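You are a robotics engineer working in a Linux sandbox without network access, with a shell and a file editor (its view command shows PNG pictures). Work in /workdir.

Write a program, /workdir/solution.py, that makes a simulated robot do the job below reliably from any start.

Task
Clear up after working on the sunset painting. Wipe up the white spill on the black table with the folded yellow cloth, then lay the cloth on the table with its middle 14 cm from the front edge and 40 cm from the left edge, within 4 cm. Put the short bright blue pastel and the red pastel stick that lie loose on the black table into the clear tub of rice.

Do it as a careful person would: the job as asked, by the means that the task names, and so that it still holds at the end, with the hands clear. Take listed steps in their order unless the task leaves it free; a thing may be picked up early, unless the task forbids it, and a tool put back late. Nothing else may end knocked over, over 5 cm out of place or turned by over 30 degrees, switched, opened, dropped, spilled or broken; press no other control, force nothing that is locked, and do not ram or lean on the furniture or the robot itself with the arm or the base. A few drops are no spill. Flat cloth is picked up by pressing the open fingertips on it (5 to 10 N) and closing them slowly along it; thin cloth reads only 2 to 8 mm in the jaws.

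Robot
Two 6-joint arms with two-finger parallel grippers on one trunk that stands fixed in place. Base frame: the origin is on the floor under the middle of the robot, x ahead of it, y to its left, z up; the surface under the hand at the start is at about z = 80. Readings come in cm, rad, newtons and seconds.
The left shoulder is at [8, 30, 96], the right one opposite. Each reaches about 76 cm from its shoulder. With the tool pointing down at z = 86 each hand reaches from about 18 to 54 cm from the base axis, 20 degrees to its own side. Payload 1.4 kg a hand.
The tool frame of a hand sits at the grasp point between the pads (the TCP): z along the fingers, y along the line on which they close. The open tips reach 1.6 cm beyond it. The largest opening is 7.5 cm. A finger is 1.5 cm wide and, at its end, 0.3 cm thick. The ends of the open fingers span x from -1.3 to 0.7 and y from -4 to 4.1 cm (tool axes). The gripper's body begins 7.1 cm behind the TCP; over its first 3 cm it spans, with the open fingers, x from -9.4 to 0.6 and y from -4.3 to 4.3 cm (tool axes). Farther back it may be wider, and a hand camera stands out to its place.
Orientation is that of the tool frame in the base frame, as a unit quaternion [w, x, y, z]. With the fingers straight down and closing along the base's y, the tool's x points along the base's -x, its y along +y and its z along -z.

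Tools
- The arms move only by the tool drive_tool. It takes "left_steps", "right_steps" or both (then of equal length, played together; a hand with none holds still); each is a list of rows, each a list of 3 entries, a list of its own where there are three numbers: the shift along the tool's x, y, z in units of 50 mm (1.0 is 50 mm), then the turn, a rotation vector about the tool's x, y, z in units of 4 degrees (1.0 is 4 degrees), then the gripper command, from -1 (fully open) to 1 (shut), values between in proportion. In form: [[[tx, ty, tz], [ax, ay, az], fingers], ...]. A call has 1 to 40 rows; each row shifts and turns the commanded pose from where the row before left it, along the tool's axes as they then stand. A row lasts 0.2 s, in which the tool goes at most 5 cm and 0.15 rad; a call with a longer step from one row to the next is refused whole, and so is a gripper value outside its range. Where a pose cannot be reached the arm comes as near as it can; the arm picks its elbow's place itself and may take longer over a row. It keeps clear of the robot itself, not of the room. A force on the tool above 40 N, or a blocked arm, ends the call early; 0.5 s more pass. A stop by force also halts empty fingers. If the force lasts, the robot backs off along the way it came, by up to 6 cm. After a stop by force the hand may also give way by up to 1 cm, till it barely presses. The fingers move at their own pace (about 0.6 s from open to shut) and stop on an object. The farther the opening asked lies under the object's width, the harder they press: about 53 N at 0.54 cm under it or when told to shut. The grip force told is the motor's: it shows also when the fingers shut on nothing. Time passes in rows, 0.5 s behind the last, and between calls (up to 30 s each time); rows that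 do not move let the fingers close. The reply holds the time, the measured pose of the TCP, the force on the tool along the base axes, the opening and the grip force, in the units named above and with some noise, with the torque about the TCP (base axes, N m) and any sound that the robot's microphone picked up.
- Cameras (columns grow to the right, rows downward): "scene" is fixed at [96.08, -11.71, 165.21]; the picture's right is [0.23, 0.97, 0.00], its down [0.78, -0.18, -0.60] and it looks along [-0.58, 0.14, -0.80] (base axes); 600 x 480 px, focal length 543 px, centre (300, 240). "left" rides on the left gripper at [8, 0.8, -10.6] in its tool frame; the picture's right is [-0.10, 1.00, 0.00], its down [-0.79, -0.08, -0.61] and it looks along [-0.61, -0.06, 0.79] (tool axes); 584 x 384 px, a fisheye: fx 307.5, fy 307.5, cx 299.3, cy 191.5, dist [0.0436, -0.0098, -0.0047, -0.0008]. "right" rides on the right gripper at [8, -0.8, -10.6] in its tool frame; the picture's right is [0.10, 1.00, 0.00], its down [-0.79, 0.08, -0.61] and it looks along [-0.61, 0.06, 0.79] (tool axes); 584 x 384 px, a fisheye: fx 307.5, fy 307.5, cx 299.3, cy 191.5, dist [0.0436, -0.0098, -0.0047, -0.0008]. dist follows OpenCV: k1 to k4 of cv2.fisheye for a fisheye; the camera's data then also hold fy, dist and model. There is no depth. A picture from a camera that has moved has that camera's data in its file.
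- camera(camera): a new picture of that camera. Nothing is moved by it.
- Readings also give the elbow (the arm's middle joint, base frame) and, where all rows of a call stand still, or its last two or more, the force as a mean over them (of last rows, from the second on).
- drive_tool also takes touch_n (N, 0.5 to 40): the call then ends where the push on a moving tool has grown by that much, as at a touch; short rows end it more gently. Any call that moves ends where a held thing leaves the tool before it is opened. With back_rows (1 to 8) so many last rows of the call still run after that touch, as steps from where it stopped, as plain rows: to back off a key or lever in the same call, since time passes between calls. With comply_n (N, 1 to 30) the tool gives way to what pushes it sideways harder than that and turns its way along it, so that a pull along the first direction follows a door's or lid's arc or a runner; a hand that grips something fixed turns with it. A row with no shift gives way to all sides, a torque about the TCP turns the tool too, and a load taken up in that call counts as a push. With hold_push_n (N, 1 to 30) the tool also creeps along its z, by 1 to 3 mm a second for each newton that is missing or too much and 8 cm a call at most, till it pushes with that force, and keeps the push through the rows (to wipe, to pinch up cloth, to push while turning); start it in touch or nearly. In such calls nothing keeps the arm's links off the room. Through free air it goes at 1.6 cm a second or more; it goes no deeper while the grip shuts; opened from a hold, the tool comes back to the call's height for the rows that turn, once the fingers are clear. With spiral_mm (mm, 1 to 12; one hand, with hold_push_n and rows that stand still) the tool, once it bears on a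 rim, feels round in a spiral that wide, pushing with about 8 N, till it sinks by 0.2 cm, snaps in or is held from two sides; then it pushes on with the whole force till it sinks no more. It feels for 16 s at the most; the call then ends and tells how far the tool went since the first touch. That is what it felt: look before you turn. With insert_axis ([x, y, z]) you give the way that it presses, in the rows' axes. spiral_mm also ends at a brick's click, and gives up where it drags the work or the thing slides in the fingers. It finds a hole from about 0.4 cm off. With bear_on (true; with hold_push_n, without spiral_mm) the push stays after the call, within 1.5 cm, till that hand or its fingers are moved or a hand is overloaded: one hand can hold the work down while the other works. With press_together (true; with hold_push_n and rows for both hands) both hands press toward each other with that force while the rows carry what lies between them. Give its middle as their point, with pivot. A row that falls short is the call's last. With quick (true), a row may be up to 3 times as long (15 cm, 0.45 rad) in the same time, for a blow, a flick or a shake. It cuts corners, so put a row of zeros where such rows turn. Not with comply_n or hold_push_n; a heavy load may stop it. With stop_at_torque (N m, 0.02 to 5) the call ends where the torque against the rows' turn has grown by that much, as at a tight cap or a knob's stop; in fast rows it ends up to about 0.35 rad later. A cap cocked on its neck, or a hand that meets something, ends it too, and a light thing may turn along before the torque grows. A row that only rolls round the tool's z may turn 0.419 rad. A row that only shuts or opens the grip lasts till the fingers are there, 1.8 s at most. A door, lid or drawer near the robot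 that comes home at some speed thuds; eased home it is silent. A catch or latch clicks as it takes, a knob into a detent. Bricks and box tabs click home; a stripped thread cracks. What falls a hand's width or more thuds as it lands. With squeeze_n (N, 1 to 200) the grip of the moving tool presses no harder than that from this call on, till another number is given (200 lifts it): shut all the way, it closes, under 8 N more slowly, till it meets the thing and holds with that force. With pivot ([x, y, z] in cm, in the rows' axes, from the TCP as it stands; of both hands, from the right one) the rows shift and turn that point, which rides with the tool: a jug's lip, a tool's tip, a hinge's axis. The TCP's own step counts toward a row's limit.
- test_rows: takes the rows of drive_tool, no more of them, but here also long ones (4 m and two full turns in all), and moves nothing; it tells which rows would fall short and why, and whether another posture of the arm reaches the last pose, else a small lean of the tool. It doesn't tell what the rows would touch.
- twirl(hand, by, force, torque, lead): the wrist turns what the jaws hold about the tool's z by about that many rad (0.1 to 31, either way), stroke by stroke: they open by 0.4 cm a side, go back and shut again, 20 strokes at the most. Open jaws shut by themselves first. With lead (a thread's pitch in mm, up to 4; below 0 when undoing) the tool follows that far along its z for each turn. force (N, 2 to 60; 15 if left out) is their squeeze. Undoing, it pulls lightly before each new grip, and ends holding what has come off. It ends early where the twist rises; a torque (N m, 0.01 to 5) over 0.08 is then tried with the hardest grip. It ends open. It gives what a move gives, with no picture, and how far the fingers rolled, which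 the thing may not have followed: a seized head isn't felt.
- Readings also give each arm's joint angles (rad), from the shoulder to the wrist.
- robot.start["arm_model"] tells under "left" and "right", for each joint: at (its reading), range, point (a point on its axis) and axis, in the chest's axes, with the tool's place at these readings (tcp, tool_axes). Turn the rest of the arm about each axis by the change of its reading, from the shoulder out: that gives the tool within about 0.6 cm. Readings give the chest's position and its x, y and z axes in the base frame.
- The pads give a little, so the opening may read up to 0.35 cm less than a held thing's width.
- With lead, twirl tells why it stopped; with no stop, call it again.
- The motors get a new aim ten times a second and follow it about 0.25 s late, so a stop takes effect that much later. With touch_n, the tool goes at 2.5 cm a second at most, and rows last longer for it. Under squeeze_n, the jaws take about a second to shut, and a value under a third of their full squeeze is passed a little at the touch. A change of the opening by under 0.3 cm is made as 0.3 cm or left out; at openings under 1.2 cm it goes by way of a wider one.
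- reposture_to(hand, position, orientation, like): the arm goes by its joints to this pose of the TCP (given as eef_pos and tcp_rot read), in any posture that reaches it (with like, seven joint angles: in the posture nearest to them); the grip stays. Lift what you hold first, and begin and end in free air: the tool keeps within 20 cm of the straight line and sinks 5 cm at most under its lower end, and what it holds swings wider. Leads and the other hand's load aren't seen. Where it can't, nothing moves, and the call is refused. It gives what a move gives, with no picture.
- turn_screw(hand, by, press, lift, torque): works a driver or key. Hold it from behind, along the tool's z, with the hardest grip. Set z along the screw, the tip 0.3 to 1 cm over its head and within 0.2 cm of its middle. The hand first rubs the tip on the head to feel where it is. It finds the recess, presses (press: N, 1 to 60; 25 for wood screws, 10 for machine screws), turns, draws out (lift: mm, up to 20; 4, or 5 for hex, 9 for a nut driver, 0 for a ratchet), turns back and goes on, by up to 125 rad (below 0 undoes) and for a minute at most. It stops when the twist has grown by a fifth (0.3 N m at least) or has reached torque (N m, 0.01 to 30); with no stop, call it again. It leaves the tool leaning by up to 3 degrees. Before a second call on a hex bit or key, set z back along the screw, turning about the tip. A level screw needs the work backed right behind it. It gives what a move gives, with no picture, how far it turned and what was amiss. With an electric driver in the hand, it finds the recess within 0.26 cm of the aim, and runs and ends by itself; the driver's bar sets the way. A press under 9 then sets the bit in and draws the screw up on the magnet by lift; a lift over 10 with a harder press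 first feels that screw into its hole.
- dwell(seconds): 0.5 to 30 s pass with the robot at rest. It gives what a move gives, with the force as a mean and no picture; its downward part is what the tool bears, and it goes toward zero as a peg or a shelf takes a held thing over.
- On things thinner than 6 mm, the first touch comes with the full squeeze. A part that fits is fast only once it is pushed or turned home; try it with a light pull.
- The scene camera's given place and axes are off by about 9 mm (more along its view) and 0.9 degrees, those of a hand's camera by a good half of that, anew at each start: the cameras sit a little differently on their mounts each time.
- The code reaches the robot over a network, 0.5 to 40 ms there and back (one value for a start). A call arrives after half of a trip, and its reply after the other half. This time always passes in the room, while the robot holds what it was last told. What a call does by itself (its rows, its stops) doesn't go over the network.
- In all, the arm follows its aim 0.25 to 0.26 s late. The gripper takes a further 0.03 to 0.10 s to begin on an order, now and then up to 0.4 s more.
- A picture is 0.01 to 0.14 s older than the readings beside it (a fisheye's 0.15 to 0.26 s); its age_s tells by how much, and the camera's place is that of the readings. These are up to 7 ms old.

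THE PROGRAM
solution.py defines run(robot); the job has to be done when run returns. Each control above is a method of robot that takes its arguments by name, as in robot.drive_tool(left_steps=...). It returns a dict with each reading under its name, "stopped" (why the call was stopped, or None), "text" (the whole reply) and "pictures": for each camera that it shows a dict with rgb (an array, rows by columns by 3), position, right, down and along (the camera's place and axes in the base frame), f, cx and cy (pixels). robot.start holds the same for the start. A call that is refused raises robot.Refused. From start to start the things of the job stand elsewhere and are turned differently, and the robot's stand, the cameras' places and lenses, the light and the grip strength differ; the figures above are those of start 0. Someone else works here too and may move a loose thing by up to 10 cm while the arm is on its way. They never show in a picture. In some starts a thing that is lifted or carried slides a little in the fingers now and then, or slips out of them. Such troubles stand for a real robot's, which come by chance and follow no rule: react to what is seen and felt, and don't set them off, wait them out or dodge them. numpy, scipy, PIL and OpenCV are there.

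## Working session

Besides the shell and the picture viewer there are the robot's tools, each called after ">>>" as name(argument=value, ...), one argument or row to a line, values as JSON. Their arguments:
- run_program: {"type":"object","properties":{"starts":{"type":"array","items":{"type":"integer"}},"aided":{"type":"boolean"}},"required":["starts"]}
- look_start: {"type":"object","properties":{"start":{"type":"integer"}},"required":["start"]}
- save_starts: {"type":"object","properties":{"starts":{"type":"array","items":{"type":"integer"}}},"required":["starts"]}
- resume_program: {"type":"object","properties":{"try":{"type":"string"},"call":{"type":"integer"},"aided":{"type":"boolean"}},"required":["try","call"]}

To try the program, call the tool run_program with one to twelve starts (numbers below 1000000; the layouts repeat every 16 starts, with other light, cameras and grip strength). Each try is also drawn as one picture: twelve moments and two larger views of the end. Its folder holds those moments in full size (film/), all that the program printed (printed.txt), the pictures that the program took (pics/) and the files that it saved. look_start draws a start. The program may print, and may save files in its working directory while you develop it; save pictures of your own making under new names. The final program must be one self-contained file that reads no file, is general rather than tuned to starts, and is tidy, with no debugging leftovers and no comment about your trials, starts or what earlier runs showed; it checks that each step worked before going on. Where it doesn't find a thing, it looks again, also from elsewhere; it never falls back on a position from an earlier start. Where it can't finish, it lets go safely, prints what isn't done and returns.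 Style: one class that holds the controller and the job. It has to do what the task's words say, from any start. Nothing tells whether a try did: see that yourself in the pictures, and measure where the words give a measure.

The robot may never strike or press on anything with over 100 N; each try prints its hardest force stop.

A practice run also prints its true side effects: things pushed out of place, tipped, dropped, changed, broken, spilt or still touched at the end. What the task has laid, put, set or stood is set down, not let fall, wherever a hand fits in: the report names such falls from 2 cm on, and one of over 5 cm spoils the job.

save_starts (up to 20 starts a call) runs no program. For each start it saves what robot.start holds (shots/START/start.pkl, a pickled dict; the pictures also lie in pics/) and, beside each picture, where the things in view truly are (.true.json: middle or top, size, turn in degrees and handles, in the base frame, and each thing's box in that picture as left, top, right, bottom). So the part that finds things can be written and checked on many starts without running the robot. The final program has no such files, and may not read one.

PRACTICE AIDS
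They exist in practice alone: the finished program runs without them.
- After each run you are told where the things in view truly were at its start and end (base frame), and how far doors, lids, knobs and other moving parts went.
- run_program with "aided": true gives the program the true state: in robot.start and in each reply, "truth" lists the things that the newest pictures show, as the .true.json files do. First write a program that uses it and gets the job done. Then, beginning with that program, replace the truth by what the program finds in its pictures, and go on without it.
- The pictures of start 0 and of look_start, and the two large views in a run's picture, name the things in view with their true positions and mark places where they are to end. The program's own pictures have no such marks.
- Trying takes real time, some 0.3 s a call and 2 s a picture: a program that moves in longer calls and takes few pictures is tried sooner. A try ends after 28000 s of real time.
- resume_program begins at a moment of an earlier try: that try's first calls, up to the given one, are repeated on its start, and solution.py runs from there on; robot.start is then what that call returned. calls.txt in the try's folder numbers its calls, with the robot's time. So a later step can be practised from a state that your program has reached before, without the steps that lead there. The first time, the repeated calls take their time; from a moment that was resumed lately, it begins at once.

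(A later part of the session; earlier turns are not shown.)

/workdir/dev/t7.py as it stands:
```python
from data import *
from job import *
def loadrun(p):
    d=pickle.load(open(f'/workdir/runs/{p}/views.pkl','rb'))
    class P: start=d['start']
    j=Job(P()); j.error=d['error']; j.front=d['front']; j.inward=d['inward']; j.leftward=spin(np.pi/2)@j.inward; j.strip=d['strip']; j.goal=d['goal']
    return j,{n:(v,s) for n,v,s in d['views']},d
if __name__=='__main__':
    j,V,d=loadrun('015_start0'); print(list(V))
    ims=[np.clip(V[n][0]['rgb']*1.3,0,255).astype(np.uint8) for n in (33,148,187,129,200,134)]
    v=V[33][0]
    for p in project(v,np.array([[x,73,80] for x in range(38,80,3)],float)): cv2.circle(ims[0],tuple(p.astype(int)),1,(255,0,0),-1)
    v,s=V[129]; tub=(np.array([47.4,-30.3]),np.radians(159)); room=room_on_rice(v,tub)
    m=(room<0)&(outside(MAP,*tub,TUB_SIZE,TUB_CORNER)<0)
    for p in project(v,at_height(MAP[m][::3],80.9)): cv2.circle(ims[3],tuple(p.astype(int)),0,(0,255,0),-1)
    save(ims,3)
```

```bash
cd /workdir; sed -n 1,420p dev/job.py
```

```text
"""Wipes up the spill, lays the cloth at its place and puts the two loose pastels into the tub.

The arms' readings are calibrated against the wood grain that all cameras see. The left hand
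presses on the cloth and slides it stroke by stroke; the right hand carries the pastels.
Lengths are in cm and angles in rad, in the base frame, unless a name says otherwise.
"""
from itertools import product

import cv2
import numpy as np
from scipy.optimize import least_squares
from scipy.spatial.transform import Rotation

HANDS = ("left", "right")
SIDE = {"left": 1.0, "right": -1.0}
OTHER = {"left": "right", "right": "left"}
JOINTS = [0, 1, 3, 4, 5, 6]         # the third joint of the readings doesn't move
UP = np.array([0.0, 0.0, 1.0])
DOWNWARD = np.diag([-1.0, 1.0, -1.0])
MAX_GAP = 7.5
TIP = 1.6                           # the fingertips' reach beyond the TCP

TABLE_Z = 80.0
WORK_DEPTH = 31.0                   # the strip behind the front edge in which the job's things lie
GOAL_FROM_FRONT, GOAL_FROM_LEFT = 14.0, 40.0
CLOTH_SIZE, CLOTH_TOP = np.array([16.4, 16.4]), TABLE_Z + 2.0
TUB_SIZE, TUB_CORNER, TUB_TAPER = np.array([21.1, 14.6]), 2.8, 0.2
RIM_Z, RICE_Z = TABLE_Z + 5.3, TABLE_Z + 0.4
PASTEL_LENGTH, PASTEL_WIDTH = {"blue": 2.9, "red": 5.4}, 1.4
PICK_GAP, RELEASE_GAP, SQUEEZE_N = 4.0, 2.1, 14
CARRY_Z = RIM_Z + 3.2               # of the fingertips
STROKE_LEAN, STROKE_REACH = np.radians(28), 58.0

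# Top-down map of the table within reach: rows run along x, columns along y.
CELL = 0.15
MAP = np.stack(np.meshgrid(np.arange(24.0, 76.0, CELL), np.arange(-72.0, 90.0, CELL),
                           indexing="ij"), -1)


# ---- Geometry ----

def turn(vector):
    return Rotation.from_rotvec(vector).as_matrix()


def turn_vector(matrix):
    return Rotation.from_matrix(matrix).as_rotvec()


def heading(angle):
    return np.array([np.cos(angle), np.sin(angle)])


def spin(angle):
    return turn(UP * angle)[:2, :2]


def wrap(angle, period=2 * np.pi):
    return (angle + period / 2) % period - period / 2


def length(vectors):
    return np.linalg.norm(vectors, axis=-1)


def at_height(xy, z):
    xy = np.asarray(xy, float)
    return np.concatenate([xy, np.full(xy.shape[:-1] + (1,), z)], -1)


def attitude(yaw, lean=0.0, side_lean=0.0):
    """Tool axes: fingers down, closing across the heading yaw, tips leaning toward it."""
    return turn(UP * yaw) @ turn([0, -lean, 0]) @ turn([side_lean, 0, 0]) @ DOWNWARD


def outside(points, centre, yaw, size, corner=0.0):
    """How far points lie outside a rectangle with round corners; below zero inside it."""
    beyond = np.abs((points - centre) @ spin(yaw)) - np.asarray(size) / 2 + corner
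    return length(np.maximum(beyond, 0)) + np.minimum(beyond.max(-1), 0) - corner


def alike(first, second, distance, angle):
    """Whether two sightings, each a centre and a yaw, agree within these bounds."""
    return (length(first[0] - second[0]) < distance
            and abs(wrap(first[1] - second[1], np.pi)) < angle)


def finger(side, gap, heights):
    """Points on the edges of a finger at these heights over its tip, in the tool's axes."""
    return np.array([[x, side * (gap / 2 + y), TIP - h] for h in heights
                     for x in (0.7, -1.1 - 0.72 * h) for y in (0, 0.3 + 0.26 * h)])


def tcp_over(xy, z, axes, gap):
    """The TCP that puts the fingertips around xy, their lowest edge at the level z."""
    tips = np.vstack([finger(side, gap, [0]) for side in (-1, 1)]) @ axes.T
    return at_height(xy - tips.mean(0)[:2], z - tips[:, 2].min())


def gripper_outline(gap):
    """Points on the fingers, the gripper's body and its camera, in the tool's axes."""
    fingers = [finger(side, gap, np.arange(0, 8.5, 0.7)) for side in (-1, 1)]
    body = list(product((0.6, -4.4, -9.4), (-5, 0, 5), [-7.1]))
    return np.vstack(fingers + [body, [[9, 0, -9]]])


# ---- Pictures ----

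def blur(image, sigma):
    return cv2.GaussianBlur(image, (0, 0), sigma)


def disc(diameter):
    return cv2.getStructuringElement(cv2.MORPH_ELLIPSE, (int(diameter / CELL) | 1,) * 2)


def project(view, points):
    """Pixels of points in the base frame; far outside the picture if they can't be seen."""
    x, y, z = np.moveaxis((points - view["position"]) @ view["axes"], -1, 0)
    radius = np.maximum(np.hypot(x, y), 1e-9)
    angle = np.arctan2(radius, z)
    if view.get("model") == "fisheye":
        scale = angle * np.polyval([*view["dist"][::-1], 1], angle ** 2) / radius
    else:
        scale = 1 / np.maximum(z, 1e-6)
    pixels = np.stack([view["f"] * x * scale + view["cx"],
                       view.get("fy", view["f"]) * y * scale + view["cy"]], -1)
    return np.where(angle[..., None] < 1.3, pixels, -1e4)


def meet_table(position, axes, rays):
    """Where rays, given in a camera's axes, meet the table, as x and y."""
    rays = rays @ axes.T
    return position[:2] + rays[..., :2] * ((TABLE_Z - position[2]) / rays[..., 2:])


def top_down(view, z=TABLE_Z):
    """The picture laid onto the map at the level z, and where it shows that level well."""
    u, v = np.moveaxis(project(view, at_height(MAP, z)).astype(np.float32), -1, 0)
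    image = cv2.remap(view["rgb"], u, v, cv2.INTER_LINEAR, borderMode=cv2.BORDER_REPLICATE)
    clear = cv2.remap(view["clear"], u, v, cv2.INTER_NEAREST) > 0
    steep = length(MAP - view["position"][:2]) < 2.2 * (view["position"][2] - z)
    return image.astype(np.float32), clear & steep


def blobs(mask):
    """The map places of each connected part of a mask."""
    count, labels = cv2.connectedComponents(mask.astype(np.uint8))
    places, labels = MAP[mask], labels[mask]
    return [places[labels == label] for label in range(1, count)]


def fit_outline(layers, weights, allowed, size, corner, period):
    """Score, centre and yaw of the rectangle that best fits some layers of evidence.

    weights gives a kernel for each layer from the distances to the rectangle's edge.
    """
    layers = [blur(layer.astype(np.float32), 1)[::2, ::2] for layer in layers]
    span = np.arange(-48, 49) * 2 * CELL
    offsets = np.stack(np.meshgrid(span, span, indexing="ij"), -1)
    best = -np.inf, None, None
    for yaw in np.arange(0, period, np.radians(3)):
        kernels = weights(outside(offsets, 0, yaw, size, corner))
        score = sum(cv2.filter2D(layer, -1, kernel.astype(np.float32),
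                                 borderType=cv2.BORDER_CONSTANT)
                    for layer, kernel in zip(layers, kernels))
        score[~allowed[::2, ::2]] = -np.inf
        i, j = np.unravel_index(score.argmax(), score.shape)
        if score[i, j] > best[0]:
            best = score[i, j], MAP[2 * i, 2 * j], yaw
    return best


def edge_direction(values, noise):
    """Twice the slope's direction as a complex number, so that either sign of an edge counts."""
    along_x, along_y = np.gradient(values)
    return (along_x + 1j * along_y) ** 2 / (along_x ** 2 + along_y ** 2 + noise ** 2)


def wood_grain(view, reach):
    """The bare table's texture on the map at an even contrast, and where there is any."""
    image, shown = top_down(view)
    grey = image.mean(-1)
    near = length(at_height(MAP, TABLE_Z) - view["position"]) < reach
    bare = (shown & near & (grey < 110)).astype(np.uint8)
    bare = cv2.erode(bare, np.ones((5, 5), np.uint8)).astype(np.float32)
    level = np.log(grey + 8) * bare
    fine, coarse = (blur(level, s) / (blur(bare, s) + 1e-4) for s in (0.9, 4))
    grain = (fine - coarse) * bare
    grain /= np.sqrt(blur(grain ** 2, 5) / (blur(bare, 5) + 1e-3) + 1e-4)
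    return np.clip(grain, -2, 2), bare


def match_grain(grain, bare, reference, search, half=18):
    """Pairs of map places at which patches of one grain image recur in the reference."""
    pad = int(search / CELL)
    padded = np.pad(reference, pad)
    pairs = []
    for i, j in product(*(range(half, count - half, half) for count in grain.shape)):
        if bare[i - half:i + half, j - half:j + half].mean() < 0.7:
            continue
        patch = grain[i - half:i + half, j - half:j + half]
        window = padded[i - half:i + half + 2 * pad, j - half:j + half + 2 * pad]
        score = cv2.matchTemplate(window, patch, cv2.TM_CCORR) / ((patch ** 2).sum() + 1e-6)
        _, best, _, (v, u) = cv2.minMaxLoc(score)
        if best < 0.3 or not (0 < u < 2 * pad and 0 < v < 2 * pad):
            continue
        before = np.array([score[u - 1, v], score[u, v - 1]])
        after = np.array([score[u + 1, v], score[u, v + 1]])
        peak = [u, v] + 0.5 * (before - after) / (before + after - 2 * best - 1e-9)
        pairs.append([MAP[i, j], MAP[i, j] + (peak - pad) * CELL])
    return np.array(pairs).reshape(-1, 2, 2)


def common_rays(view, scene, reference):
    """Rays of a hand camera and of the scene camera that meet on the same spots of wood."""
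    position, axes = view["position"], view["axes"]
    for search in (8.0, 1.5, 0.8):
        trial = {**view, "position": position, "axes": axes}
        pairs = match_grain(*wood_grain(trial, 42), reference, search)
        if len(pairs) >= 10 and search > 2:
            _, agree = cv2.estimateAffine2D(pairs[:, 0].copy(), pairs[:, 1].copy(),
                                            ransacReprojThreshold=0.6, maxIters=4000)
            pairs = pairs[agree.ravel() > 0]
        if len(pairs) < 8:
            return None
        rays = (at_height(pairs[:, 0], TABLE_Z) - position) @ axes

        def misfit(change):
            spots = meet_table(position + change[3:], turn(change[:3]) @ axes, rays)
            return np.r_[(spots - pairs[:, 1]).ravel() / 0.08, change[:3] / 0.07, change[3:] / 3]

        fit = least_squares(misfit, np.zeros(6), loss="cauchy")
        position, axes = position + fit.x[3:], turn(fit.x[:3]) @ axes
    good = length(fit.fun[:-6].reshape(-1, 2)) < 2.5
    if good.sum() < 15:
        return None
    return rays[good], (at_height(pairs[good, 1], TABLE_Z) - scene["position"]) @ scene["axes"]


def table_edge(views, region, angles):
    """The straight step down in brightness onto the table: its inward angle and its offset."""
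    inward = heading(np.mean(angles))
    cells = np.rint(inward * 3).astype(int)
    evidence = np.zeros(MAP.shape[:2])
    for view in views:
        image, shown = top_down(view)
        level = np.log(blur(image.mean(-1), 1) + 15)
        step = np.roll(level, cells, (0, 1)) - np.roll(level, -cells, (0, 1))
        # From far outside an edge the table's dark side would pass for its top.
        from_above = (MAP - view["position"][:2]) @ inward < 0.3 * (view["position"][2] - TABLE_Z)
        shown = cv2.erode(shown.astype(np.uint8), disc(1.8)) > 0
        evidence += np.tanh(step / 0.5) * (shown & from_above)
    places, evidence = MAP[region], evidence[region]
    best = 5.0, None
    for angle in angles:
        offsets = places @ heading(angle)
        bins = np.rint((offsets - offsets.min()) / CELL).astype(int)
        support = np.convolve(np.bincount(bins, evidence) * CELL, [0.25, 0.5, 0.25], "same")
        if support.max() > best[0]:
            best = support.max(), (angle, offsets.min() + support.argmax() * CELL)
    return best[1]


def pastel_colour(image, colour):
    red, green, blue = np.moveaxis(blur(image, 0.7), -1, 0)
    if colour == "blue":
        return (blue > red + 30) & (blue > 1.6 * red) & (blue > 1.25 * green)
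    return (red > green + 45) & (red > 1.5 * green) & (red - green > 2.5 * (green - blue))


def room_on_rice(view, tub):
    """For each map place, the distance to the next thing in the tub."""
    image, shown = top_down(view, RICE_Z + 0.5)
    floor = outside(MAP, *tub, TUB_SIZE, TUB_CORNER) < -1.3
    red, green, blue = np.moveaxis(np.log(blur(image, 1.6) + 10), -1, 0)
    looks = np.stack([(red - green) / 0.2, (blue - green) / 0.17, (red + green + blue) / 2.1], -1)
    unlike_rice = length(looks - np.median(looks[floor & shown], axis=0)) > 1
    taken = cv2.morphologyEx((floor & unlike_rice).astype(np.uint8), cv2.MORPH_OPEN, disc(0.5))
    free = (taken == 0) & (shown | ~floor)
    return CELL * (cv2.distanceTransform(free.astype(np.uint8), cv2.DIST_L2, 5)
                   - cv2.distanceTransform((~free).astype(np.uint8), cv2.DIST_L2, 5))


def on_map(values, places):
    cells = np.rint((places - MAP[0, 0]) / CELL).astype(int).clip(0, np.array(values.shape) - 1)
    return values[cells[..., 0], cells[..., 1]]


class Job:
    def __init__(self, robot):
        self.robot = robot
        self.state = dict(robot.start)
        self.arm = {hand: self.read_arm(hand) for hand in HANDS}
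        self.aim = {hand: self.read_pose(hand) for hand in HANDS}
        self.gap = {hand: MAX_GAP for hand in HANDS}
        self.mount = {hand: self.read_mount(hand) for hand in HANDS}
        # Errors of each arm: joint offsets, base shift, the camera's turn and shift on its mount.
        self.error = {hand: np.zeros(15) for hand in HANDS}
        self.scene_error = np.zeros(6)
        self.inward = self.leftward = self.front = self.strip = self.goal = None
        self.seen = {}              # centre and yaw of each thing, as last seen
        self.press_depth = 1.5      # how far under the cloth's top the pressing fingers aim
        self.follow = 0.5           # the share of a stroke that the cloth follows
        self.table_level = TABLE_Z  # where the fingertips last felt the table
        self.undone = {}

    # ---- Kinematics ----

    def read_arm(self, hand):
        model, chest = self.state["arm_model"][hand], np.array(self.state["chest position"])
        axis = np.array(model["axis"], float)[JOINTS]
        return {"at": np.array(model["at"])[JOINTS],
                "range": np.array(model["range"])[JOINTS],
                "point": np.array(model["point"])[JOINTS] + chest,
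                "axis": axis / length(axis)[:, None],
                "tcp": np.array(model["tcp"]) + chest,
                "axes": Rotation.from_matrix(np.array(model["tool_axes"]).T).as_matrix()}

    def read_mount(self, hand):
        view = self.read_view(self.state["pictures"][hand])
        tcp, axes = self.forward(hand, self.joints(hand))
        return axes.T @ (view["position"] - tcp), axes.T @ view["axes"]

    def read_pose(self, hand):
        w, x, y, z = self.state[hand + "_tcp_rot"]
        return (np.array(self.state[hand + "_eef_pos"], float),
                Rotation.from_quat([x, y, z, w]).as_matrix())

    def joints(self, hand):
        return np.array(self.state[hand + "_joint angles"], float)[JOINTS]

    def forward(self, hand, joints, error=np.zeros(15)):
        """The tool's pose at these joint readings: as read, or with the arm's errors, as it is."""
        arm = self.arm[hand]
        turns = turn(arm["axis"] * (joints + error[:6] - arm["at"])[:, None])
        tcp, axes = arm["tcp"], arm["axes"]
        for point, rotation in zip(arm["point"][::-1], turns[::-1]):
            tcp, axes = point + rotation @ (tcp - point), rotation @ axes
        return tcp + error[6:9], axes

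    def pose(self, hand):
        return self.forward(hand, self.joints(hand), self.error[hand])

    def inverse(self, hand, tcp, axes):
        """Joint readings that bring the tool truly to this pose, and by how much they miss."""
        def miss(joints):
            place, rotation = self.forward(hand, joints, self.error[hand])
            return np.r_[place - tcp, 20 * turn_vector(rotation @ axes.T)]

        arm = self.arm[hand]
        low, high = arm["range"][:, 0] + 0.05, arm["range"][:, 1] - 0.05
        low[2] = 0.45               # the elbow stays bent
        bearing = self.bearing(hand, tcp)
        roll = wrap(np.arctan2(-axes[0, 1], axes[1, 1]) - bearing)
        guess = [bearing * arm["axis"][0, 2], 0.8, 1.2, 1.0, 1.57, roll * arm["axis"][5, 2]]
        fit = least_squares(miss, np.clip(guess, low + 0.01, high - 0.01), bounds=(low, high),
                            xtol=1e-4, ftol=1e-4, max_nfev=30)
        return fit.x, length(fit.fun)

    def reaches(self, hand, tcp, axes):
        return self.inverse(hand, tcp, axes)[1] < 0.1

    def from_shoulder(self, hand, place):
        return np.asarray(place)[..., :2] - self.arm[hand]["point"][0, :2]

    def bearing(self, hand, place):
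        offset = self.from_shoulder(hand, place)
        return np.arctan2(offset[..., 1], offset[..., 0])

    def around_shoulder(self, hand, radius, bearing, z, lean=0.0, roll=0.0):
        place = at_height(self.arm[hand]["point"][0, :2] + radius * heading(bearing), z)
        return place, attitude(bearing, lean) @ turn(UP * roll)

    def stand(self, hand, radius, inward_degrees, z, lean_degrees=0, roll_degrees=0):
        """Moves to this distance from the shoulder, so many degrees toward the robot's middle."""
        bearing, lean, roll = np.radians([-SIDE[hand] * inward_degrees, lean_degrees, roll_degrees])
        self.move(hand, *self.around_shoulder(hand, radius, bearing, z, lean, roll))

    # ---- Motion ----

    def row(self, hand, shift=(0, 0, 0), rotation=(0, 0, 0)):
        return [[float(v) / 5 for v in shift], [float(np.degrees(v)) / 4 for v in rotation],
                float(np.clip(1 - 2 * self.gap[hand] / MAX_GAP, -1, 1))]

    def drive(self, hand, rows, **options):
        """Plays the rows; False if the robot stopped on the way."""
        for first in range(0, len(rows), 40):
            reply = self.robot.drive_tool(**{hand + "_steps": rows[first:first + 40]}, **options)
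            self.state.update(reply)
            if reply["stopped"]:
                self.aim[hand] = self.read_pose(hand)
                return False
        return True

    def steer(self, hand, aims, step, rest):
        """Leads the commanded pose through these poses, given as the arm reads them."""
        rows = []
        tcp, axes = self.aim[hand]
        for next_tcp, next_axes in aims:
            shift, rotation = next_tcp - tcp, turn_vector(axes.T @ next_axes)
            count = int(max(length(shift) / step, length(rotation) / 0.12)) + 1
            for _ in range(count):
                rows.append(self.row(hand, axes.T @ shift / count, rotation / count))
                axes = axes @ turn(rotation / count)
            tcp = next_tcp
        self.aim[hand] = tcp, axes
        return self.drive(hand, rows + [self.row(hand)] * rest)

    def move(self, hand, tcp, axes, step=3.0, rest=1):
        """Goes to a true pose; a wide roll goes by way of the wrist's middle, clear of its stops."""
        joints = self.inverse(hand, tcp, axes)[0]
        path = [joints]
        if abs(joints[5] - self.joints(hand)[5]) > 1.7:
            path = np.linspace(self.joints(hand), joints, 5)[1:]
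        return self.steer(hand, [self.forward(hand, at) for at in path], step, rest)

    def move_tips(self, hand, xy, z, axes, step=3.0):
        return self.move(hand, tcp_over(xy, z, axes, self.gap[hand]), axes, step)
```

```bash
cd /workdir; sed -n 420,760p dev/job.py
```

```text
    def nudge(self, hand, shift, step=1.0):
        tcp, axes = self.aim[hand]
        return self.steer(hand, [(tcp + shift, axes)], step, 1)

    def settle(self, hand, tcp):
        """Makes up for what the joints' friction leaves of a move, in x and y."""
        for _ in range(4):
            miss = (tcp - self.pose(hand)[0]) * [1, 1, 0]
            if length(miss) < 0.2 or not self.nudge(hand, miss):
                break

    def tip_level(self, hand):
        tcp, axes = self.pose(hand)
        return tcp[2] - tcp_over(np.zeros(2), 0, axes, self.gap[hand])[2]

    def touch_down(self, hand, lowest):
        """Sinks in small steps till the hand stays behind its command, or the tips are at lowest."""
        behind = 0.0
        while behind < 0.35 and self.tip_level(hand) > lowest + 0.1:
            level = self.tip_level(hand)
            drop = min(0.35, level - lowest + 0.05)
            if not self.nudge(hand, -drop * UP):
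                break
            short = drop - (level - self.tip_level(hand))
            behind = behind + short if short > drop / 2 else 0.0

    def rise(self, hand, z):
        """Lifts the fingertips straight up to the level z, if they are lower."""
        tcp, axes = self.pose(hand)
        gain = z - self.tip_level(hand)
        return gain < 0.5 or self.move(hand, tcp + gain * UP, axes, step=1.5)

    def grip(self, hand, gap, **options):
        self.gap[hand] = gap
        self.drive(hand, [self.row(hand)] * 7, **options)

    def holds(self, hand):
        return self.gap[hand] == 0 and self.state[hand + "_finger_gap"] > 0.5

    def park(self, hand):
        if length(self.from_shoulder(hand, self.pose(hand)[0])) > 24:
            self.rise(hand, RIM_Z + 4)
            self.stand(hand, 22, -25, 97)

    # ---- Cameras ----

    @staticmethod
    def read_view(picture):
        axes = np.column_stack([picture["right"], picture["down"], picture["along"]])
        return {**picture, "rgb": np.ascontiguousarray(picture["rgb"]),
                "clear": np.ones(picture["rgb"].shape[:2], np.uint8),
                "position": np.array(picture["position"], float),
                "axes": Rotation.from_matrix(axes).as_matrix()}

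    def camera_pose(self, hand, joints, error):
        tcp, axes = self.forward(hand, joints, error)
        place, rotation = self.mount[hand]
        return tcp + axes @ (place + error[12:15]), axes @ turn(error[9:12]) @ rotation

    def correct(self, view):
        """Sets the pose of a view's camera to what the calibration says."""
        if view["camera"] == "scene":
            position, axes = view["given"]
            view["position"] = position + self.scene_error[3:]
            view["axes"] = turn(self.scene_error[:3]) @ axes
        else:
            hand = view["camera"]
            view["position"], view["axes"] = self.camera_pose(hand, view["joints"], self.error[hand])

    def mask_gripper(self, view, hand):
        in_tool = {**view, "position": self.mount[hand][0], "axes": self.mount[hand][1]}
        gap = self.state[hand + "_finger_gap"]
        parts = [np.vstack([finger(side, gap, np.arange(0, 8.5)), finger(side, gap + 1, [5, 8])])
                 for side in (-1, 1)]
        parts.append(np.array(list(product((0.6, -3), np.linspace(-6, 6, 5), (-6.8, -9)))))
        for part in parts:
            pixels = project(in_tool, part).astype(np.int32)
            cv2.fillConvexPoly(view["clear"], cv2.convexHull(pixels[pixels[:, 0] > -1e3]), 0)
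        view["clear"] = cv2.erode(view["clear"], np.ones((21, 21), np.uint8), borderValue=1)

    def look(self, camera):
        view = self.read_view(self.robot.camera(camera=camera)["pictures"][camera])
        view.update(camera=camera, given=(view["position"], view["axes"]))
        if camera != "scene":
            view["joints"] = self.joints(camera)
            self.mask_gripper(view, camera)
        self.correct(view)
        return view

    def overview(self):
        for hand in HANDS:
            self.park(hand)
        return self.look("scene")

    def watch(self, hand, place):
        """A picture of this place from well above the table."""
        distance = length(self.from_shoulder(hand, place))
        lean = np.clip(1.5 * (distance - 46), 0, 22)
        radius = np.clip(distance - 7 - 0.35 * lean, 25, 38 + 0.4 * lean)
        self.park(OTHER[hand])
        self.rise(hand, RIM_Z + 3)
        self.move(hand, *self.around_shoulder(hand, radius, self.bearing(hand, place), 96,
                                              np.radians(lean)), rest=2)
        return self.look(hand)

    def calibrate(self, scene, views):
        """Fits the errors of both arms and all cameras so that their pictures of the wood agree."""
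        reference, _ = wood_grain(scene, np.inf)
        links = [(view, common_rays(view, scene, reference)) for view in views]
        links = [(view, *rays) for view, rays in links if rays is not None]
        arm_spread = np.repeat([0.05, 0.05, 1.0, 0.007, 0.3], 3)
        spread = np.r_[np.repeat([0.016, 0.9], 3), arm_spread, arm_spread]

        def split(scaled):
            values = scaled * spread
            return values[:6], {"left": values[6:21], "right": values[21:]}

        def misfit(scaled):
            scene_error, error = split(scaled)
            position = scene["given"][0] + scene_error[3:]
            axes = turn(scene_error[:3]) @ scene["given"][1]
            terms = [scaled]
            for view, rays, scene_rays in links:
                hand, joints = view["camera"], view["joints"]
                spots = meet_table(*self.camera_pose(hand, joints, error[hand]), rays)
                terms.append((spots - meet_table(position, axes, scene_rays)).ravel() / 0.4)
                terms.append(self.forward(hand, joints, error[hand])[0]
                             - self.forward(hand, joints)[0])
            return np.concatenate(terms)

        fit = least_squares(misfit, np.zeros(len(spread)), loss="soft_l1", max_nfev=25)
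        self.scene_error, self.error = split(fit.x)
        for view in [scene] + views:
            self.correct(view)

    # ---- Finding things ----

    def depth(self, places):
        """How far places lie behind the table's front edge."""
        return places @ self.inward - self.front

    def off_tub(self, places):
        if "tub" not in self.seen:
            return np.full(places.shape[:-1], np.inf)
        return outside(places, *self.seen["tub"], TUB_SIZE, TUB_CORNER)

    def detect_cloth(self, view):
        """A yellow square with nothing yellow round it."""
        def weights(distance):
            return [((distance < 0) * 2.0 - (distance < 1.5)) / (distance < 0).sum()]

        image, shown = top_down(view, CLOTH_TOP - 0.6)
        red, green, blue = np.moveaxis(image, -1, 0)
        bright = np.clip((green - 90) / 35, -1, 1)
        yellow = np.where(blue < 0.7 * green, 1, np.where(green > 225, 0.6, -1))
        evidence = np.where(bright > 0, bright * yellow, bright) * shown
        fit = fit_outline([evidence], weights, self.strip & (self.depth(MAP) < WORK_DEPTH - 3),
                          CLOTH_SIZE, 0.5, np.pi / 2)
        return fit if fit[0] > 0.55 else None

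    def detect_tub(self, view):
        """The edges of the tub's rim, round rice that is lighter than the table but not glaring."""
        def weights(distance):
            band = np.exp(-((distance + 0.3) / 0.45) ** 2)
            rim = edge_direction(distance, 1e-3) * band / band.sum()
            return rim.real, rim.imag, 0.2 * (distance < -2) / (distance < -2).sum()

        image, shown = top_down(view, RIM_Z - 0.1)
        edges = edge_direction(np.log(blur(image.mean(-1), 0.8) + 15), 0.06)
        edges *= cv2.erode(shown.astype(np.uint8), disc(0.8))
        image, shown = top_down(view, RICE_Z)
        if not (shown & self.strip).any():
            return None
        green = blur(image[..., 1], 2)
        rice = (green > 1.3 * np.percentile(green[shown & self.strip], 25)) & (green < 190)
        allowed = self.strip & (np.abs(self.depth(MAP) - 14) < 12)
        fit = fit_outline([edges.real, edges.imag, (2.0 * rice - 1) * shown], weights, allowed,
                          TUB_SIZE, TUB_CORNER, np.pi)
        confirms = "tub" in self.seen and alike(fit[1:], self.seen["tub"], 1.2, 0.12)
        return fit if fit[0] > (0.28 if confirms else 0.4) else None

    def detect_spill(self, view):
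        """A white patch with dark table all round it."""
        image, shown = top_down(view)
        white = shown & (image[..., 1] > 150) & (image[..., 2] > 0.66 * image[..., 1])
        white = cv2.morphologyEx(white.astype(np.uint8), cv2.MORPH_OPEN, disc(1.8)) > 0
        pools = []
        for places in blobs(white):
            if not (8 < len(places) * CELL ** 2 < 150 and on_map(self.strip, places).all()):
                continue
            low, high = places.min(0), places.max(0)
            around = np.abs(outside(MAP, (low + high) / 2, 0, high - low, 2) - 1.2) < 0.6
            dark = (shown & (image[..., 1] < 115))[around].mean()
            if dark > 0.6 and self.off_tub(places).min() > 1:
                pools.append((dark, (low + high) / 2, 0.0))
        return max(pools, key=lambda pool: pool[0], default=None)

    def detect_pastel(self, view, colour):
        """The stick of this colour and size on the table, outside the tub."""
        level = TABLE_Z + PASTEL_WIDTH / 2
        image, shown = top_down(view, level)
        shown = cv2.erode(shown.astype(np.uint8), disc(0.5)) > 0
        found = []
        for places in blobs(pastel_colour(image, colour) & shown):
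            centre = places.mean(0)
            if (len(places) * CELL ** 2 < 0.4 * PASTEL_LENGTH[colour] * PASTEL_WIDTH
                    or not on_map(self.strip, centre) or self.off_tub(centre) < 0):
                continue
            # A slanting view draws a round stick out along the line of sight.
            slant = (centre - view["position"][:2]) / (view["position"][2] - level)
            spread = np.cov(places.T) - np.outer(slant, slant) * PASTEL_WIDTH ** 2 / 14
            variances, directions = np.linalg.eigh(spread)
            extent = np.sqrt(12 * variances.clip(0))
            misfit = np.abs(extent - [PASTEL_WIDTH, PASTEL_LENGTH[colour]]).sum()
            if misfit < 2.6:
                found.append((-misfit - 0.3 * length(slant), centre,
                              np.arctan2(directions[1, 1], directions[0, 1])))
        if colour in self.seen:
            return min(found, key=lambda f: length(f[1] - self.seen[colour][0]), default=None)
        return max(found, key=lambda f: f[0], default=None)

    def detect(self, name, views):
        """Notes the best sighting of a thing in these views; False if there is none."""
        if name in PASTEL_LENGTH:
            sightings = [self.detect_pastel(view, name) for view in views]
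        else:
            detector = {"cloth": self.detect_cloth, "tub": self.detect_tub,
                        "spill": self.detect_spill}[name]
            sightings = [detector(view) for view in views]
        sightings = [sighting for sighting in sightings if sighting is not None]
        if sightings:
            self.seen[name] = max(sightings, key=lambda sighting: sighting[0])[1:]
        return bool(sightings)

    def search_views(self):
        """Pictures of the whole strip, taken one by one as they are needed."""
        yield self.overview()
        for hand in HANDS:
            for y in (0, 20, 40, 55):
                yield self.watch(hand, [self.front + 15, SIDE[hand] * y])

    def find(self, name, hand):
        """A close picture of the thing, looked for where it was and then everywhere."""
        elsewhere = self.search_views()
        expected = name in self.seen
        for _ in range(6):
            if not expected and not any(self.detect(name, [view]) for view in elsewhere):
                break
            place = self.seen[name][0]
            view = self.watch(hand, place)
            expected = self.detect(name, [view])
            if expected and length(self.seen[name][0] - place) < 9:
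                return view
        raise RuntimeError(f"the {name}{' pastel' * (name in PASTEL_LENGTH)} can't be found")

    def measure_front(self, views):
        front = table_edge(views, MAP[..., 0] < 50, np.radians(np.arange(-8, 8.1, 0.5)))
        if front is None:
            raise RuntimeError("the table's front edge can't be found")
        angle, self.front = front
        self.inward, self.leftward = heading(angle), heading(angle + np.pi / 2)
        self.strip = (self.depth(MAP) > -1) & (self.depth(MAP) < WORK_DEPTH)

    def left_edge(self):
        """How far to the left the table ends, as the left hand sees it now, or None."""
        edge = table_edge([self.look("left")], (self.depth(MAP) > 1) & (MAP[..., 1] > 52),
                          [np.arctan2(-self.leftward[1], -self.leftward[0])])
        return edge and -edge[1]

    def measure_goal(self):
        """The cloth's place, from the front edge and three sightings of the left edge."""
        edges = []
        for stand in ((40, -35, 96, 15, -45), (44, -42, 95, 10, -45), (42, -48, 96, 10, -30),
                      (44, -25, 94, 20, -30), (36, -55, 96, 10, -20)):
            if len(edges) < 3:
                self.stand("left", *stand)
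                edges += filter(None, [self.left_edge()])
        if edges:
            self.goal = (self.inward * (self.front + GOAL_FROM_FRONT)
                         + self.leftward * (np.median(edges) - GOAL_FROM_LEFT))
            self.strip &= MAP @ self.leftward < np.median(edges)

    def survey(self):
        for hand in HANDS:
            tcp, axes = self.pose(hand)
            self.move(hand, tcp + [-3, 0, 6], axes)
        scene = self.overview()
        views = []
        for hand in HANDS:
            for stand in ((32, -25, 96), (34, 10, 96), (44, 25, 90, 0, 45), (52, 25, 90, 20),
                          (44, 25, 90, 0, -45), (36, 35, 95)):
                self.stand(hand, *stand)
                views.append(self.look(hand))
            self.park(hand)
        self.calibrate(scene, views)
        self.measure_front([scene] + views)
        self.measure_goal()
        self.detect("cloth", [scene] + views[:2])
        self.detect("tub", [scene] + views[6:8])
        for name in ("spill", *PASTEL_LENGTH):
            self.detect(name, [scene] + views)

    # ---- The cloth ----

    def press_along(self, path):
        """Presses the shut fingers lightly on the cloth and draws them along the path."""
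        bearing = self.bearing("left", np.mean(path, axis=0))
        axes = attitude(bearing, STROKE_LEAN)
        self.gap["left"] = 0.0
        self.park("right")
        if not self.move_tips("left", path[0], CLOTH_TOP + 3, axes):
            return
        # Under the load the leaning fingers give way outward by about a centimetre.
        tcps = [tcp_over(place - heading(bearing) * min(index + 0.3, 1),
                         CLOTH_TOP - self.press_depth, axes, 0) for index, place in enumerate(path)]
        aims = [self.forward("left", self.inverse("left", tcp, axes)[0]) for tcp in tcps]
        self.steer("left", aims, step=1.0, rest=2)
        self.rise("left", CLOTH_TOP + 4)

    def stroke(self, target):
        """One stroke toward the target. The fingers slip, so the cloth follows a share of it."""
        centre, yaw = self.seen["cloth"]
        distance = length(target - centre)
        way = (target - centre) / distance
        travel = min(0.6 * distance / self.follow + 2, 16)
        path = centre + np.outer([-travel / 4, 3 * travel / 4], way)
        too_far = length(self.from_shoulder("left", path)).max() - STROKE_REACH
        self.press_along(path - heading(self.bearing("left", centre)) * np.clip(too_far, 0, 3.5))
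        self.seen["cloth"] = centre + way * travel * self.follow, yaw
        self.find("cloth", "left")
        share = (self.seen["cloth"][0] - centre) @ way / travel
        self.follow = np.clip((self.follow + share) / 2, 0.25, 0.7)
        if travel > 5 and abs(share) < 0.1:
            self.press_depth = min(self.press_depth + 0.5, 3.0)

    def slide_cloth(self, target, tolerance):
        """Slides the cloth to the target, short of the things at the back of the strip."""
        for attempt in range(24):
            centre = self.seen["cloth"][0]
            distance = length(target - centre)
```

```bash
cd /workdir; sed -n 760,1070p dev/job.py
```

```text
            distance = length(target - centre)
            if distance < tolerance * (1 if attempt < 14 else 2):
                return
            aim = target - self.inward * np.clip((distance - 8) / 4, 0, 1.5)
            behind = self.depth(centre) - self.depth(aim)
            self.stroke(centre - self.inward * behind if behind > 4 else aim)
        raise RuntimeError("the cloth doesn't follow the hand")

    def off_cloth(self, places, centres):
        """How far places lie from the cloth, as it is turned now, at any of these centres."""
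        yaw = self.seen["cloth"][1]
        return np.min([outside(places, centre, yaw, CLOTH_SIZE) for centre in centres], axis=0)

    def residue(self, spill):
        """The middle of what is left of the spill, or None if the table is clean there."""
        self.gap["left"] = MAX_GAP
        image, shown = top_down(self.watch("left", spill + 2 * heading(self.bearing("left", spill))))
        region = (shown & (length(MAP - spill) < 8)
                  & (self.off_cloth(MAP, [self.seen["cloth"][0]]) > 2))
        level = blur(image.min(-1), 1)
        pale = region & (level > 1.5 * np.percentile(level[region], 25) + 30)
        for colour in PASTEL_LENGTH:
            pale &= cv2.dilate(pastel_colour(image, colour).astype(np.uint8), disc(1.5)) == 0
        return MAP[pale].mean(0) if pale.sum() * CELL ** 2 > 0.3 else None

    def wipe(self):
        if "spill" not in self.seen:
            self.find("spill", "left")
        spill = dirt = self.seen["spill"][0]
        leftward = self.leftward
        for _ in range(4):
            self.find("cloth", "left")
            centre, yaw = self.seen["cloth"]
            # The cloth covers the dirt from the near side; a corner first reaches farther.
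            diagonal = abs(np.sin(2 * yaw))
            target = dirt - self.inward * (2 + diagonal / 2) + leftward * (1 - diagonal) / 2
            if self.clear_way(np.linspace(centre, target, 8)):
                self.find("cloth", "left")
            self.slide_cloth(target, 1.5)
            centre = self.seen["cloth"][0]
            self.press_along([centre + leftward * y for y in (-1.5, 5, -2, 5, -2, 10)])
            self.find("cloth", "left")
            self.slide_cloth(spill + 21 * leftward - 3.5 * self.inward, 3.5)
            dirt = self.residue(spill)
            if dirt is None:
                return
        raise RuntimeError("some of it stays on the table")

    def lay_cloth(self):
        if self.goal is None:
            raise RuntimeError("the table's left edge can't be found")
        self.find("cloth", "left")
        self.slide_cloth(self.goal, 1.2)

    # ---- The pastels ----

    def tub_clearance(self, points, within):
        """The least distance of each set of points from the tub's wall, on its inside or outside."""
        below = RIM_Z - points[..., 2]
        out = self.off_tub(points[..., :2]) + TUB_TAPER * below.clip(0)
        return np.maximum(-out - 0.7 if within else out, -below).min(-1)

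    def plan_grasp(self, hand, colour):
        """The most upright attitude in which the hand reaches round the pastel, or None."""
        centre, yaw = self.seen[colour]
        outline = gripper_outline(PICK_GAP)
        options = []
        for flip, skew, lean, side_lean in product((0, 180), (0, -15, 15), range(-20, 41, 10),
                                                   range(-20, 21, 10)):
            tool_yaw = yaw + np.radians(flip + skew)
            roll = abs(np.degrees(wrap(tool_yaw - self.bearing(hand, centre))))
            if roll > 112:
                continue
            axes = attitude(tool_yaw, *np.radians([lean, side_lean]))
            tcp = tcp_over(centre, TABLE_Z, axes, PICK_GAP)
            points = tcp + outline @ axes.T
            low = points[points[:, 2] < TABLE_Z + 1.5, :2]
            room = [self.tub_clearance(points, within=False)]
            room += [outside(low, *self.seen[other], (PASTEL_LENGTH[other], PASTEL_WIDTH)).min()
                     for other in PASTEL_LENGTH if other != colour and other in self.seen]
            # A finger beyond the table's edge has to stay higher than the top, or it catches there.
            overhang = points[self.depth(points[:, :2]) < 0.3, 2]
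            room.append(overhang.min(initial=np.inf) - TABLE_Z + 0.15)
            cost = (1.2 * abs(skew) + lean ** 2 / 30 + 2 * abs(side_lean) + roll / 10
                    + 60 * max(0.8 - min(room), 0))
            options.append((cost, tcp, axes))
        spare = at_height(heading(self.bearing(hand, centre)), 2)
        for _, tcp, axes in sorted(options, key=lambda option: option[0]):
            if self.reaches(hand, tcp + spare, axes):
                return axes
        return None

    def pick_up(self, hand, colour):
        """Takes the pastel off the table; False if the fingers don't hold it then."""
        self.park(OTHER[hand])
        for _ in range(4):
            centre, yaw = self.seen[colour]
            axes = self.plan_grasp(hand, colour)
            if axes is None:
                return False
            self.gap[hand] = PICK_GAP
            above = tcp_over(centre, TABLE_Z, axes, PICK_GAP)
            self.move(hand, above - (CARRY_Z - TABLE_Z) * axes[:, 2] / -axes[2, 2], axes)
            self.move(hand, above - 3.5 * axes[:, 2] + UP, axes, step=1.5, rest=2)
            if not self.detect(colour, [self.look(hand)]):
                return False
            if alike(self.seen[colour], (centre, yaw), 1.5, 0.2):
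                break
            self.rise(hand, CARRY_Z)
        else:
            return False
        above = tcp_over(self.seen[colour][0], TABLE_Z + 2.0, axes, PICK_GAP)
        self.move(hand, above, axes, step=1.5)
        self.settle(hand, above)
        self.nudge(hand, (TABLE_Z + 1.0 - self.tip_level(hand)) * UP)
        self.touch_down(hand, TABLE_Z - 1.5)
        self.table_level = self.tip_level(hand)
        self.grip(hand, 0.0, squeeze_n=SQUEEZE_N)
        if not self.holds(hand) or self.state[hand + "_finger_gap"] > PASTEL_WIDTH + 0.8:
            self.grip(hand, PICK_GAP)
            return False
        # From the table's edge it is first brought in over the table.
        tcp, axes = self.pose(hand)
        inland = self.inward * max(7 - self.depth(tcp[:2]), 0)
        inland *= self.off_tub(tcp[:2] + inland) > 8
        return self.carry(hand, colour, [(tcp + 2.5 * UP, axes), (tcp + at_height(inland, 3), axes)])

    def carry(self, hand, colour, poses):
        """Moves through the poses; False if that was cut short or the pastel was lost."""
        for tcp, axes in poses:
            if not (self.move(hand, tcp, axes, step=2.0) and self.holds(hand)):
                self.seen[colour] = self.pose(hand)[0][:2], self.seen[colour][1]
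                self.let_go(hand)
                return False
        return True

    def set_down(self, hand, colour, place, z, axes):
        """Lowers the held pastel from above onto the level z, and lets go of it there."""
        tcp = tcp_over(place, z + 2.2, axes, 0)
        if not self.carry(hand, colour, [(tcp, axes)]):
            return
        self.settle(hand, tcp)
        level = z + self.table_level - TABLE_Z
        self.nudge(hand, (level + 1.3 - self.tip_level(hand)) * UP)
        self.touch_down(hand, level + 0.15)
        self.grip(hand, RELEASE_GAP)
        self.seen[colour] = place, np.arctan2(axes[1, 0], axes[0, 0])
        self.nudge(hand, 1.8 * UP)
        self.gap[hand] = RELEASE_GAP + 1
        self.rise(hand, CARRY_Z)

    def let_go(self, hand):
        """Sets down where it is whatever the hand may hold, and lifts the open hand clear."""
        if self.gap[hand] == 0:
            self.grip(hand, 0.0)
        if self.holds(hand):
            self.touch_down(hand, self.table_level)
            self.grip(hand, RELEASE_GAP)
        self.rise(hand, CARRY_Z)
        self.gap[hand] = MAX_GAP

    def put_on_table(self, hand, colour, cloth_path):
        """Sets the held pastel on free table in the right hand's reach, off the cloth's path."""
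        tcp, axes = self.pose(hand)
        places = MAP[::4, ::4].reshape(-1, 2)
        margins = [self.off_tub(places) - 7, self.depth(places) - 7, 19 - self.depth(places),
                   self.off_cloth(places, cloth_path) - 6.5]
        margins += [47 - length(self.from_shoulder(side, places)) for side in {hand, "right"}]
        margins += [length(places - self.seen[other][0]) - 7
                    for other in PASTEL_LENGTH if other != colour and other in self.seen]
        merit = np.min(margins, axis=0).clip(max=0) - 0.02 * length(places - tcp[:2])
        place = places[merit.argmax()]
        turned = turn(UP * (self.bearing(hand, place) - self.bearing(hand, tcp))) @ axes
        z = CARRY_Z if self.off_tub(np.linspace(tcp[:2], place)).min() < 5 else TABLE_Z + 4
        if self.carry(hand, colour, [(tcp + (z - self.tip_level(hand)) * UP, axes),
                                     (tcp_over(place, z, turned, 0), turned)]):
            self.set_down(hand, colour, place, TABLE_Z, turned)

    def set_aside(self, colour, cloth_path):
        hand = self.hand_for(colour)
        if self.pick_up(hand, colour):
            self.put_on_table(hand, colour, cloth_path)

    def hand_for(self, colour):
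        for hand in ("right", "left"):
            if self.plan_grasp(hand, colour) is not None:
                return hand
        raise RuntimeError(f"the {colour} pastel is out of reach")

    def clear_way(self, cloth_path):
        """Moves aside the pastels that the cloth would run into; True if there were any."""
        def in_the_way(colour):
            return (colour in self.seen and self.off_cloth(self.seen[colour][0], cloth_path)
                    < PASTEL_LENGTH[colour] / 2 + 1.5)

        self.detect("tub", [view := self.overview()])
        blocking = [colour for colour in PASTEL_LENGTH
                    if self.detect(colour, [view]) and in_the_way(colour)]
        for colour in blocking:
            for _ in range(3):
                self.gap["right"] = MAX_GAP
                self.find(colour, "right")
                if not in_the_way(colour):
                    break
                self.set_aside(colour, cloth_path)
        return bool(blocking)

    def plan_release(self, colour, room, held):
        """The place and attitude with most room for pastel and fingers, among the tub's things."""
        places = MAP[::3, ::3][self.off_tub(MAP[::3, ::3]) < -2]
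        outline = gripper_outline(RELEASE_GAP)
        stick = np.array(list(product(np.linspace(-0.5, 0.5, 7) * PASTEL_LENGTH[colour],
                                      (-PASTEL_WIDTH / 2, PASTEL_WIDTH / 2))))
        options = []
        for swing, tilt in product(range(-180, 180, 12), (0, -10, 10, 20)):
            axes = turn(UP * np.radians(swing)) @ held @ turn([0, -np.radians(tilt), 0])
            yaw = np.arctan2(-axes[0, 1], axes[1, 1])
            points = tcp_over(np.zeros(2), RICE_Z, axes, 0) + outline @ axes.T
            ends = at_height(stick @ spin(yaw).T, RICE_Z + 0.7)
            points = at_height(places, 0)[:, None] + np.vstack([points[points[:, 2] < RIM_Z + 1], ends])
            free = on_map(room, points[:, points[0, :, 2] < RICE_Z + 1.3, :2]).min(-1)
            roll = np.abs(wrap(yaw - self.bearing("right", places)))
            merit = (free.clip(max=1.0) + 3 * self.tub_clearance(points, within=True).clip(max=0.6)
                     - abs(tilt) / 50 - roll / 20 - 10 * (roll > 1.95))
            for index in np.argsort(-merit)[:40:8]:
                options.append((merit[index], places[index], axes))
        for _, place, axes in sorted(options, key=lambda option: -option[0]):
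            if self.reaches("right", tcp_over(place, CARRY_Z, axes, 0), axes):
                return place, axes
        return None

    def put_in_tub(self, colour, room):
        """Carries the held pastel over the tub, following it if it was moved, and sets it down."""
        tcp, axes = self.pose("right")
        poses = [(tcp + (CARRY_Z - self.tip_level("right")) * UP, axes)]
        for _ in range(3):
            plan = self.plan_release(colour, room, axes)
            if plan is None:
                break
            place, release_axes = plan
            over_tub = tcp_over(place, CARRY_Z, release_axes, 0), release_axes
            if not self.carry("right", colour, poses + [over_tub]):
                return
            poses, before = [], self.seen["tub"]
            if not (self.detect("tub", [self.look("right")])
                    and alike(self.seen["tub"], before, 1.2, 0.12)):
                self.find("tub", "right")
            if alike(self.seen["tub"], before, 1.2, 0.12):
                if self.carry("right", colour, [over_tub]):
                    self.set_down("right", colour, place, RICE_Z, release_axes)
                return
            centre, yaw = self.seen["tub"]
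            room = on_map(room, before[0] + (MAP - centre) @ spin(wrap(yaw - before[1], np.pi)))
        self.put_on_table("right", colour, [self.seen["cloth"][0]])

    def stow(self, colour):
        """Brings the pastel into the tub, till the tub shows that much more of its colour."""
        before = None
        for _ in range(6):
            self.gap["right"] = MAX_GAP
            view = self.find("tub", "right")
            image, shown = top_down(view, RICE_Z + 0.7)
            amount = (pastel_colour(image, colour) & shown & (self.off_tub(MAP) < 0)).sum() * CELL ** 2
            before = amount if before is None else before
            if amount > before + 0.4 * PASTEL_LENGTH[colour] * PASTEL_WIDTH:
                del self.seen[colour]
                return
            room = room_on_rice(view, self.seen["tub"])
            self.find(colour, "right")
            if self.hand_for(colour) == "left":
                self.set_aside(colour, [self.seen["cloth"][0]])
            elif self.pick_up("right", colour):
                self.put_in_tub(colour, room)
        raise RuntimeError("it didn't get into the tub")

    # ---- The job ----

    def attempt(self, task, step, *arguments):
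        try:
            step(*arguments)
        except (RuntimeError, self.robot.Refused) as trouble:
            self.undone[task] = trouble
            for hand in HANDS:
                self.let_go(hand)
            return False
        self.undone.pop(task, None)
        return True

    def run(self):
        if self.attempt("the whole job", self.survey):
            self.attempt("wiping up the spill", self.wipe)
            self.attempt("laying the cloth at its place", self.lay_cloth)
            for colour in PASTEL_LENGTH:
                self.attempt(f"putting away the {colour} pastel", self.stow, colour)
            # Things may have been moved meanwhile, so all is looked over once more.
            self.detect("tub", [view := self.overview()])
            for colour in PASTEL_LENGTH:
                if self.detect(colour, [view]):
                    self.attempt(f"putting away the {colour} pastel", self.stow, colour)
            self.attempt("laying the cloth at its place", self.lay_cloth)
        for hand in HANDS:
            self.gap[hand] = MAX_GAP
            self.park(hand)
        for task, trouble in self.undone.items():
            print(f"Not done: {task}: {trouble}.")
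        if not self.undone:
            print("The spill is wiped up, the cloth lies at its place and both pastels are in the tub.")


def run(robot):
    Job(robot).run()
```

```bash
cd /workdir; ls runs/020_start3; cat dev/judge.py; cat dev/endv.py; cat dev/trace.py; for s in 12 15 16 21 38 3; do echo $s; grep -ih "table" runs/020_start$s/*.txt | grep -i -E "top|middle" | head -2 | cut -c1-250; done
```

```text
calls.txt
film
film.png
log.txt
pics
printed.txt
solution.py
views.pkl
import sys,re,glob,pickle,numpy as np
for p in sys.argv[1:]:
  for r in sorted(glob.glob(f'/workdir/runs/{p}_start*')):
    L=open(r+'/log.txt').read().splitlines()
    odd=[l[:150] for l in L if re.search(r'STOP|NONE|False|!! moved rice|residue \[',l) and 'scene NONE' not in l]
    print(r.split('/')[-1],'strokes',sum('detect cloth left' in l for l in L),'picks',sum('pick_up' in l for l in L), 'rel z',[re.findall(r'level ([\d.]+)',a)[0] for a,b in zip(L,L[1:]) if 'touch_down' in a and '2.1 ->' in b],L[-2])
    for l in odd[:12]: print('    ',l)
from t7 import *
ims=[]
runs=sorted(sum([glob.glob(f'/workdir/runs/{p}_start*') for p in sys.argv[1:]],[]),key=lambda r:int(r.split('start')[1]))
for r in runs:
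    d=pickle.load(open(r+'/views.pkl','rb'))
    sc=[v for n,v,s in d['views'] if v['camera']=='scene']
    a,b=sc[0]['rgb'],sc[-1]['rgb']
    diff=cv2.GaussianBlur(np.abs(a.astype(np.float32)-b).max(-1),(0,0),1)
    im=np.clip(b*1.25,0,255).astype(np.uint8)
    cs,_=cv2.findContours((diff>40).astype(np.uint8),cv2.RETR_EXTERNAL,cv2.CHAIN_APPROX_NONE)
    cv2.drawContours(im,[c for c in cs if len(c)>6],-1,(0,255,0),1)
    im=np.ascontiguousarray(im[220:460,40:600]); cv2.putText(im,r.split('/')[-1],(3,14),0,0.5,(255,255,0),1); ims.append(im)
save(ims,3,sc=0.85)


# ======== development trace ========
import time as _t, pickle as _p
np.set_printoptions(precision=1, suppress=True, linewidth=200)
_LOG=open('log.txt','w')
def say(*a): print(*a,file=_LOG,flush=True)
_N={'cloth':'folded cleaning cloth','tub':'rice tub','blue':'cobalt pastel','red':'scarlet pastel'}
_TRUE={}; _FIRST={}
def _upd(j,r):
    for t in r.get('truth',[]) or []:
        if 'centre' not in t: continue
        o=_TRUE.get(t['name'])
        if o is not None and t['name']!=_N['cloth'] and (length(np.subtract(o['centre'],t['centre']))>(0.25 if t['name'] not in (_N['blue'],_N['red']) else 99) or (t['name'] not in (_N['blue'],_N['red']) and abs(wrap(o['yaw']-t['yaw'],360))>5)):
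            say('  !! moved',t['name'],o['centre'],o['yaw'],'->',t['centre'],t['yaw'])
        _TRUE[t['name']]=t; _FIRST.setdefault(t['name'],t)
def _tr(n):
    t=_TRUE.get(_N.get(n)); return (t['centre'],t['yaw'],t['tilt']) if t else ''
class _R:
    def __init__(s,r): s.r=r; s.start=r.start; s.Refused=r.Refused; s.n=0
    def camera(s,**k): x=s.r.camera(**k); s.n+=1; _upd(None,x); return x
    def drive_tool(s,**k):
        x=s.r.drive_tool(**k); s.n+=1; _upd(None,x)
        if x['stopped']: say('  STOP call',s.n,x['stopped'][:160])
        return x
def _wrap(name,after):
    f=getattr(Job,name)
    def g(s,*a,**k):
        t0=_t.process_time(); r=f(s,*a,**k)
        say('%d %.0fs'%(s.robot.n,s.state['clock']),name,*after(s,r,*a),*(['cpu %.1f'%(_t.process_time()-t0)] if _t.process_time()-t0>2.5 else [])); return r
    setattr(Job,name,g)
def _att(ax): return None if ax is None else np.array([np.degrees(np.arctan2(-ax[0,1],ax[1,1])),np.degrees(np.arcsin(-ax[2,0])),np.degrees(np.arcsin(ax[2,1]))])
_wrap('left_edge',lambda s,r:(r,))
_wrap('measure_goal',lambda s,r:('front %.1f'%s.front,'angle %.1f'%np.degrees(np.arctan2(*s.inward[::-1])),'goal',s.goal))
_wrap('detect',lambda s,r,n,v:(n,v[0]['camera'],*( (s.seen[n][0],round(np.degrees(s.seen[n][1]))) if r else ('NONE',)),'| true',_tr(n)))
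_wrap('residue',lambda s,r,sp:(r,))
_wrap('plan_grasp',lambda s,r,h,c:(h,c,_att(r)))
_wrap('plan_release',lambda s,r,c,room,h:(c,r and r[0],r and _att(r[1])))
_wrap('touch_down',lambda s,r,h,z:('level %.2f'%s.tip_level(h),'lowest %.2f'%z,'tcp',s.pose(h)[0],'F',s.state[h+'_force']))
_wrap('grip',lambda s,r,h,g:(h,g,'->',s.state[h+'_finger_gap'],s.state[h+'_grasp_force'],_tr('blue'),_tr('red')))
_wrap('pick_up',lambda s,r,h,c:(h,c,r,_tr(c)))
_wrap('attempt',lambda s,r,t,*a:(t,r,s.undone))
_VIEWS=[]
_look=Job.look
def _l(s,c):
    v=_look(s,c); _VIEWS.append((s.robot.n,v,dict(s.seen))); return v
Job.look=_l
def run(robot):
    _upd(None,robot.start)
    j=Job(_R(robot))
    try: j.run()
    finally:
        _p.dump(dict(start=robot.start,views=_VIEWS,error=j.error,front=j.front,inward=j.inward,strip=j.strip,goal=j.goal),open('views.pkl','wb'))
        say('OTHERS',max((round(abs(wrap(_TRUE[n]['yaw']-_FIRST[n]['yaw'],360))),n) for n in _TRUE if n not in _N.values()) if _TRUE else '')
        say('END',{n:_tr(n) for n in _N})
12
15
16
21
38
3
```

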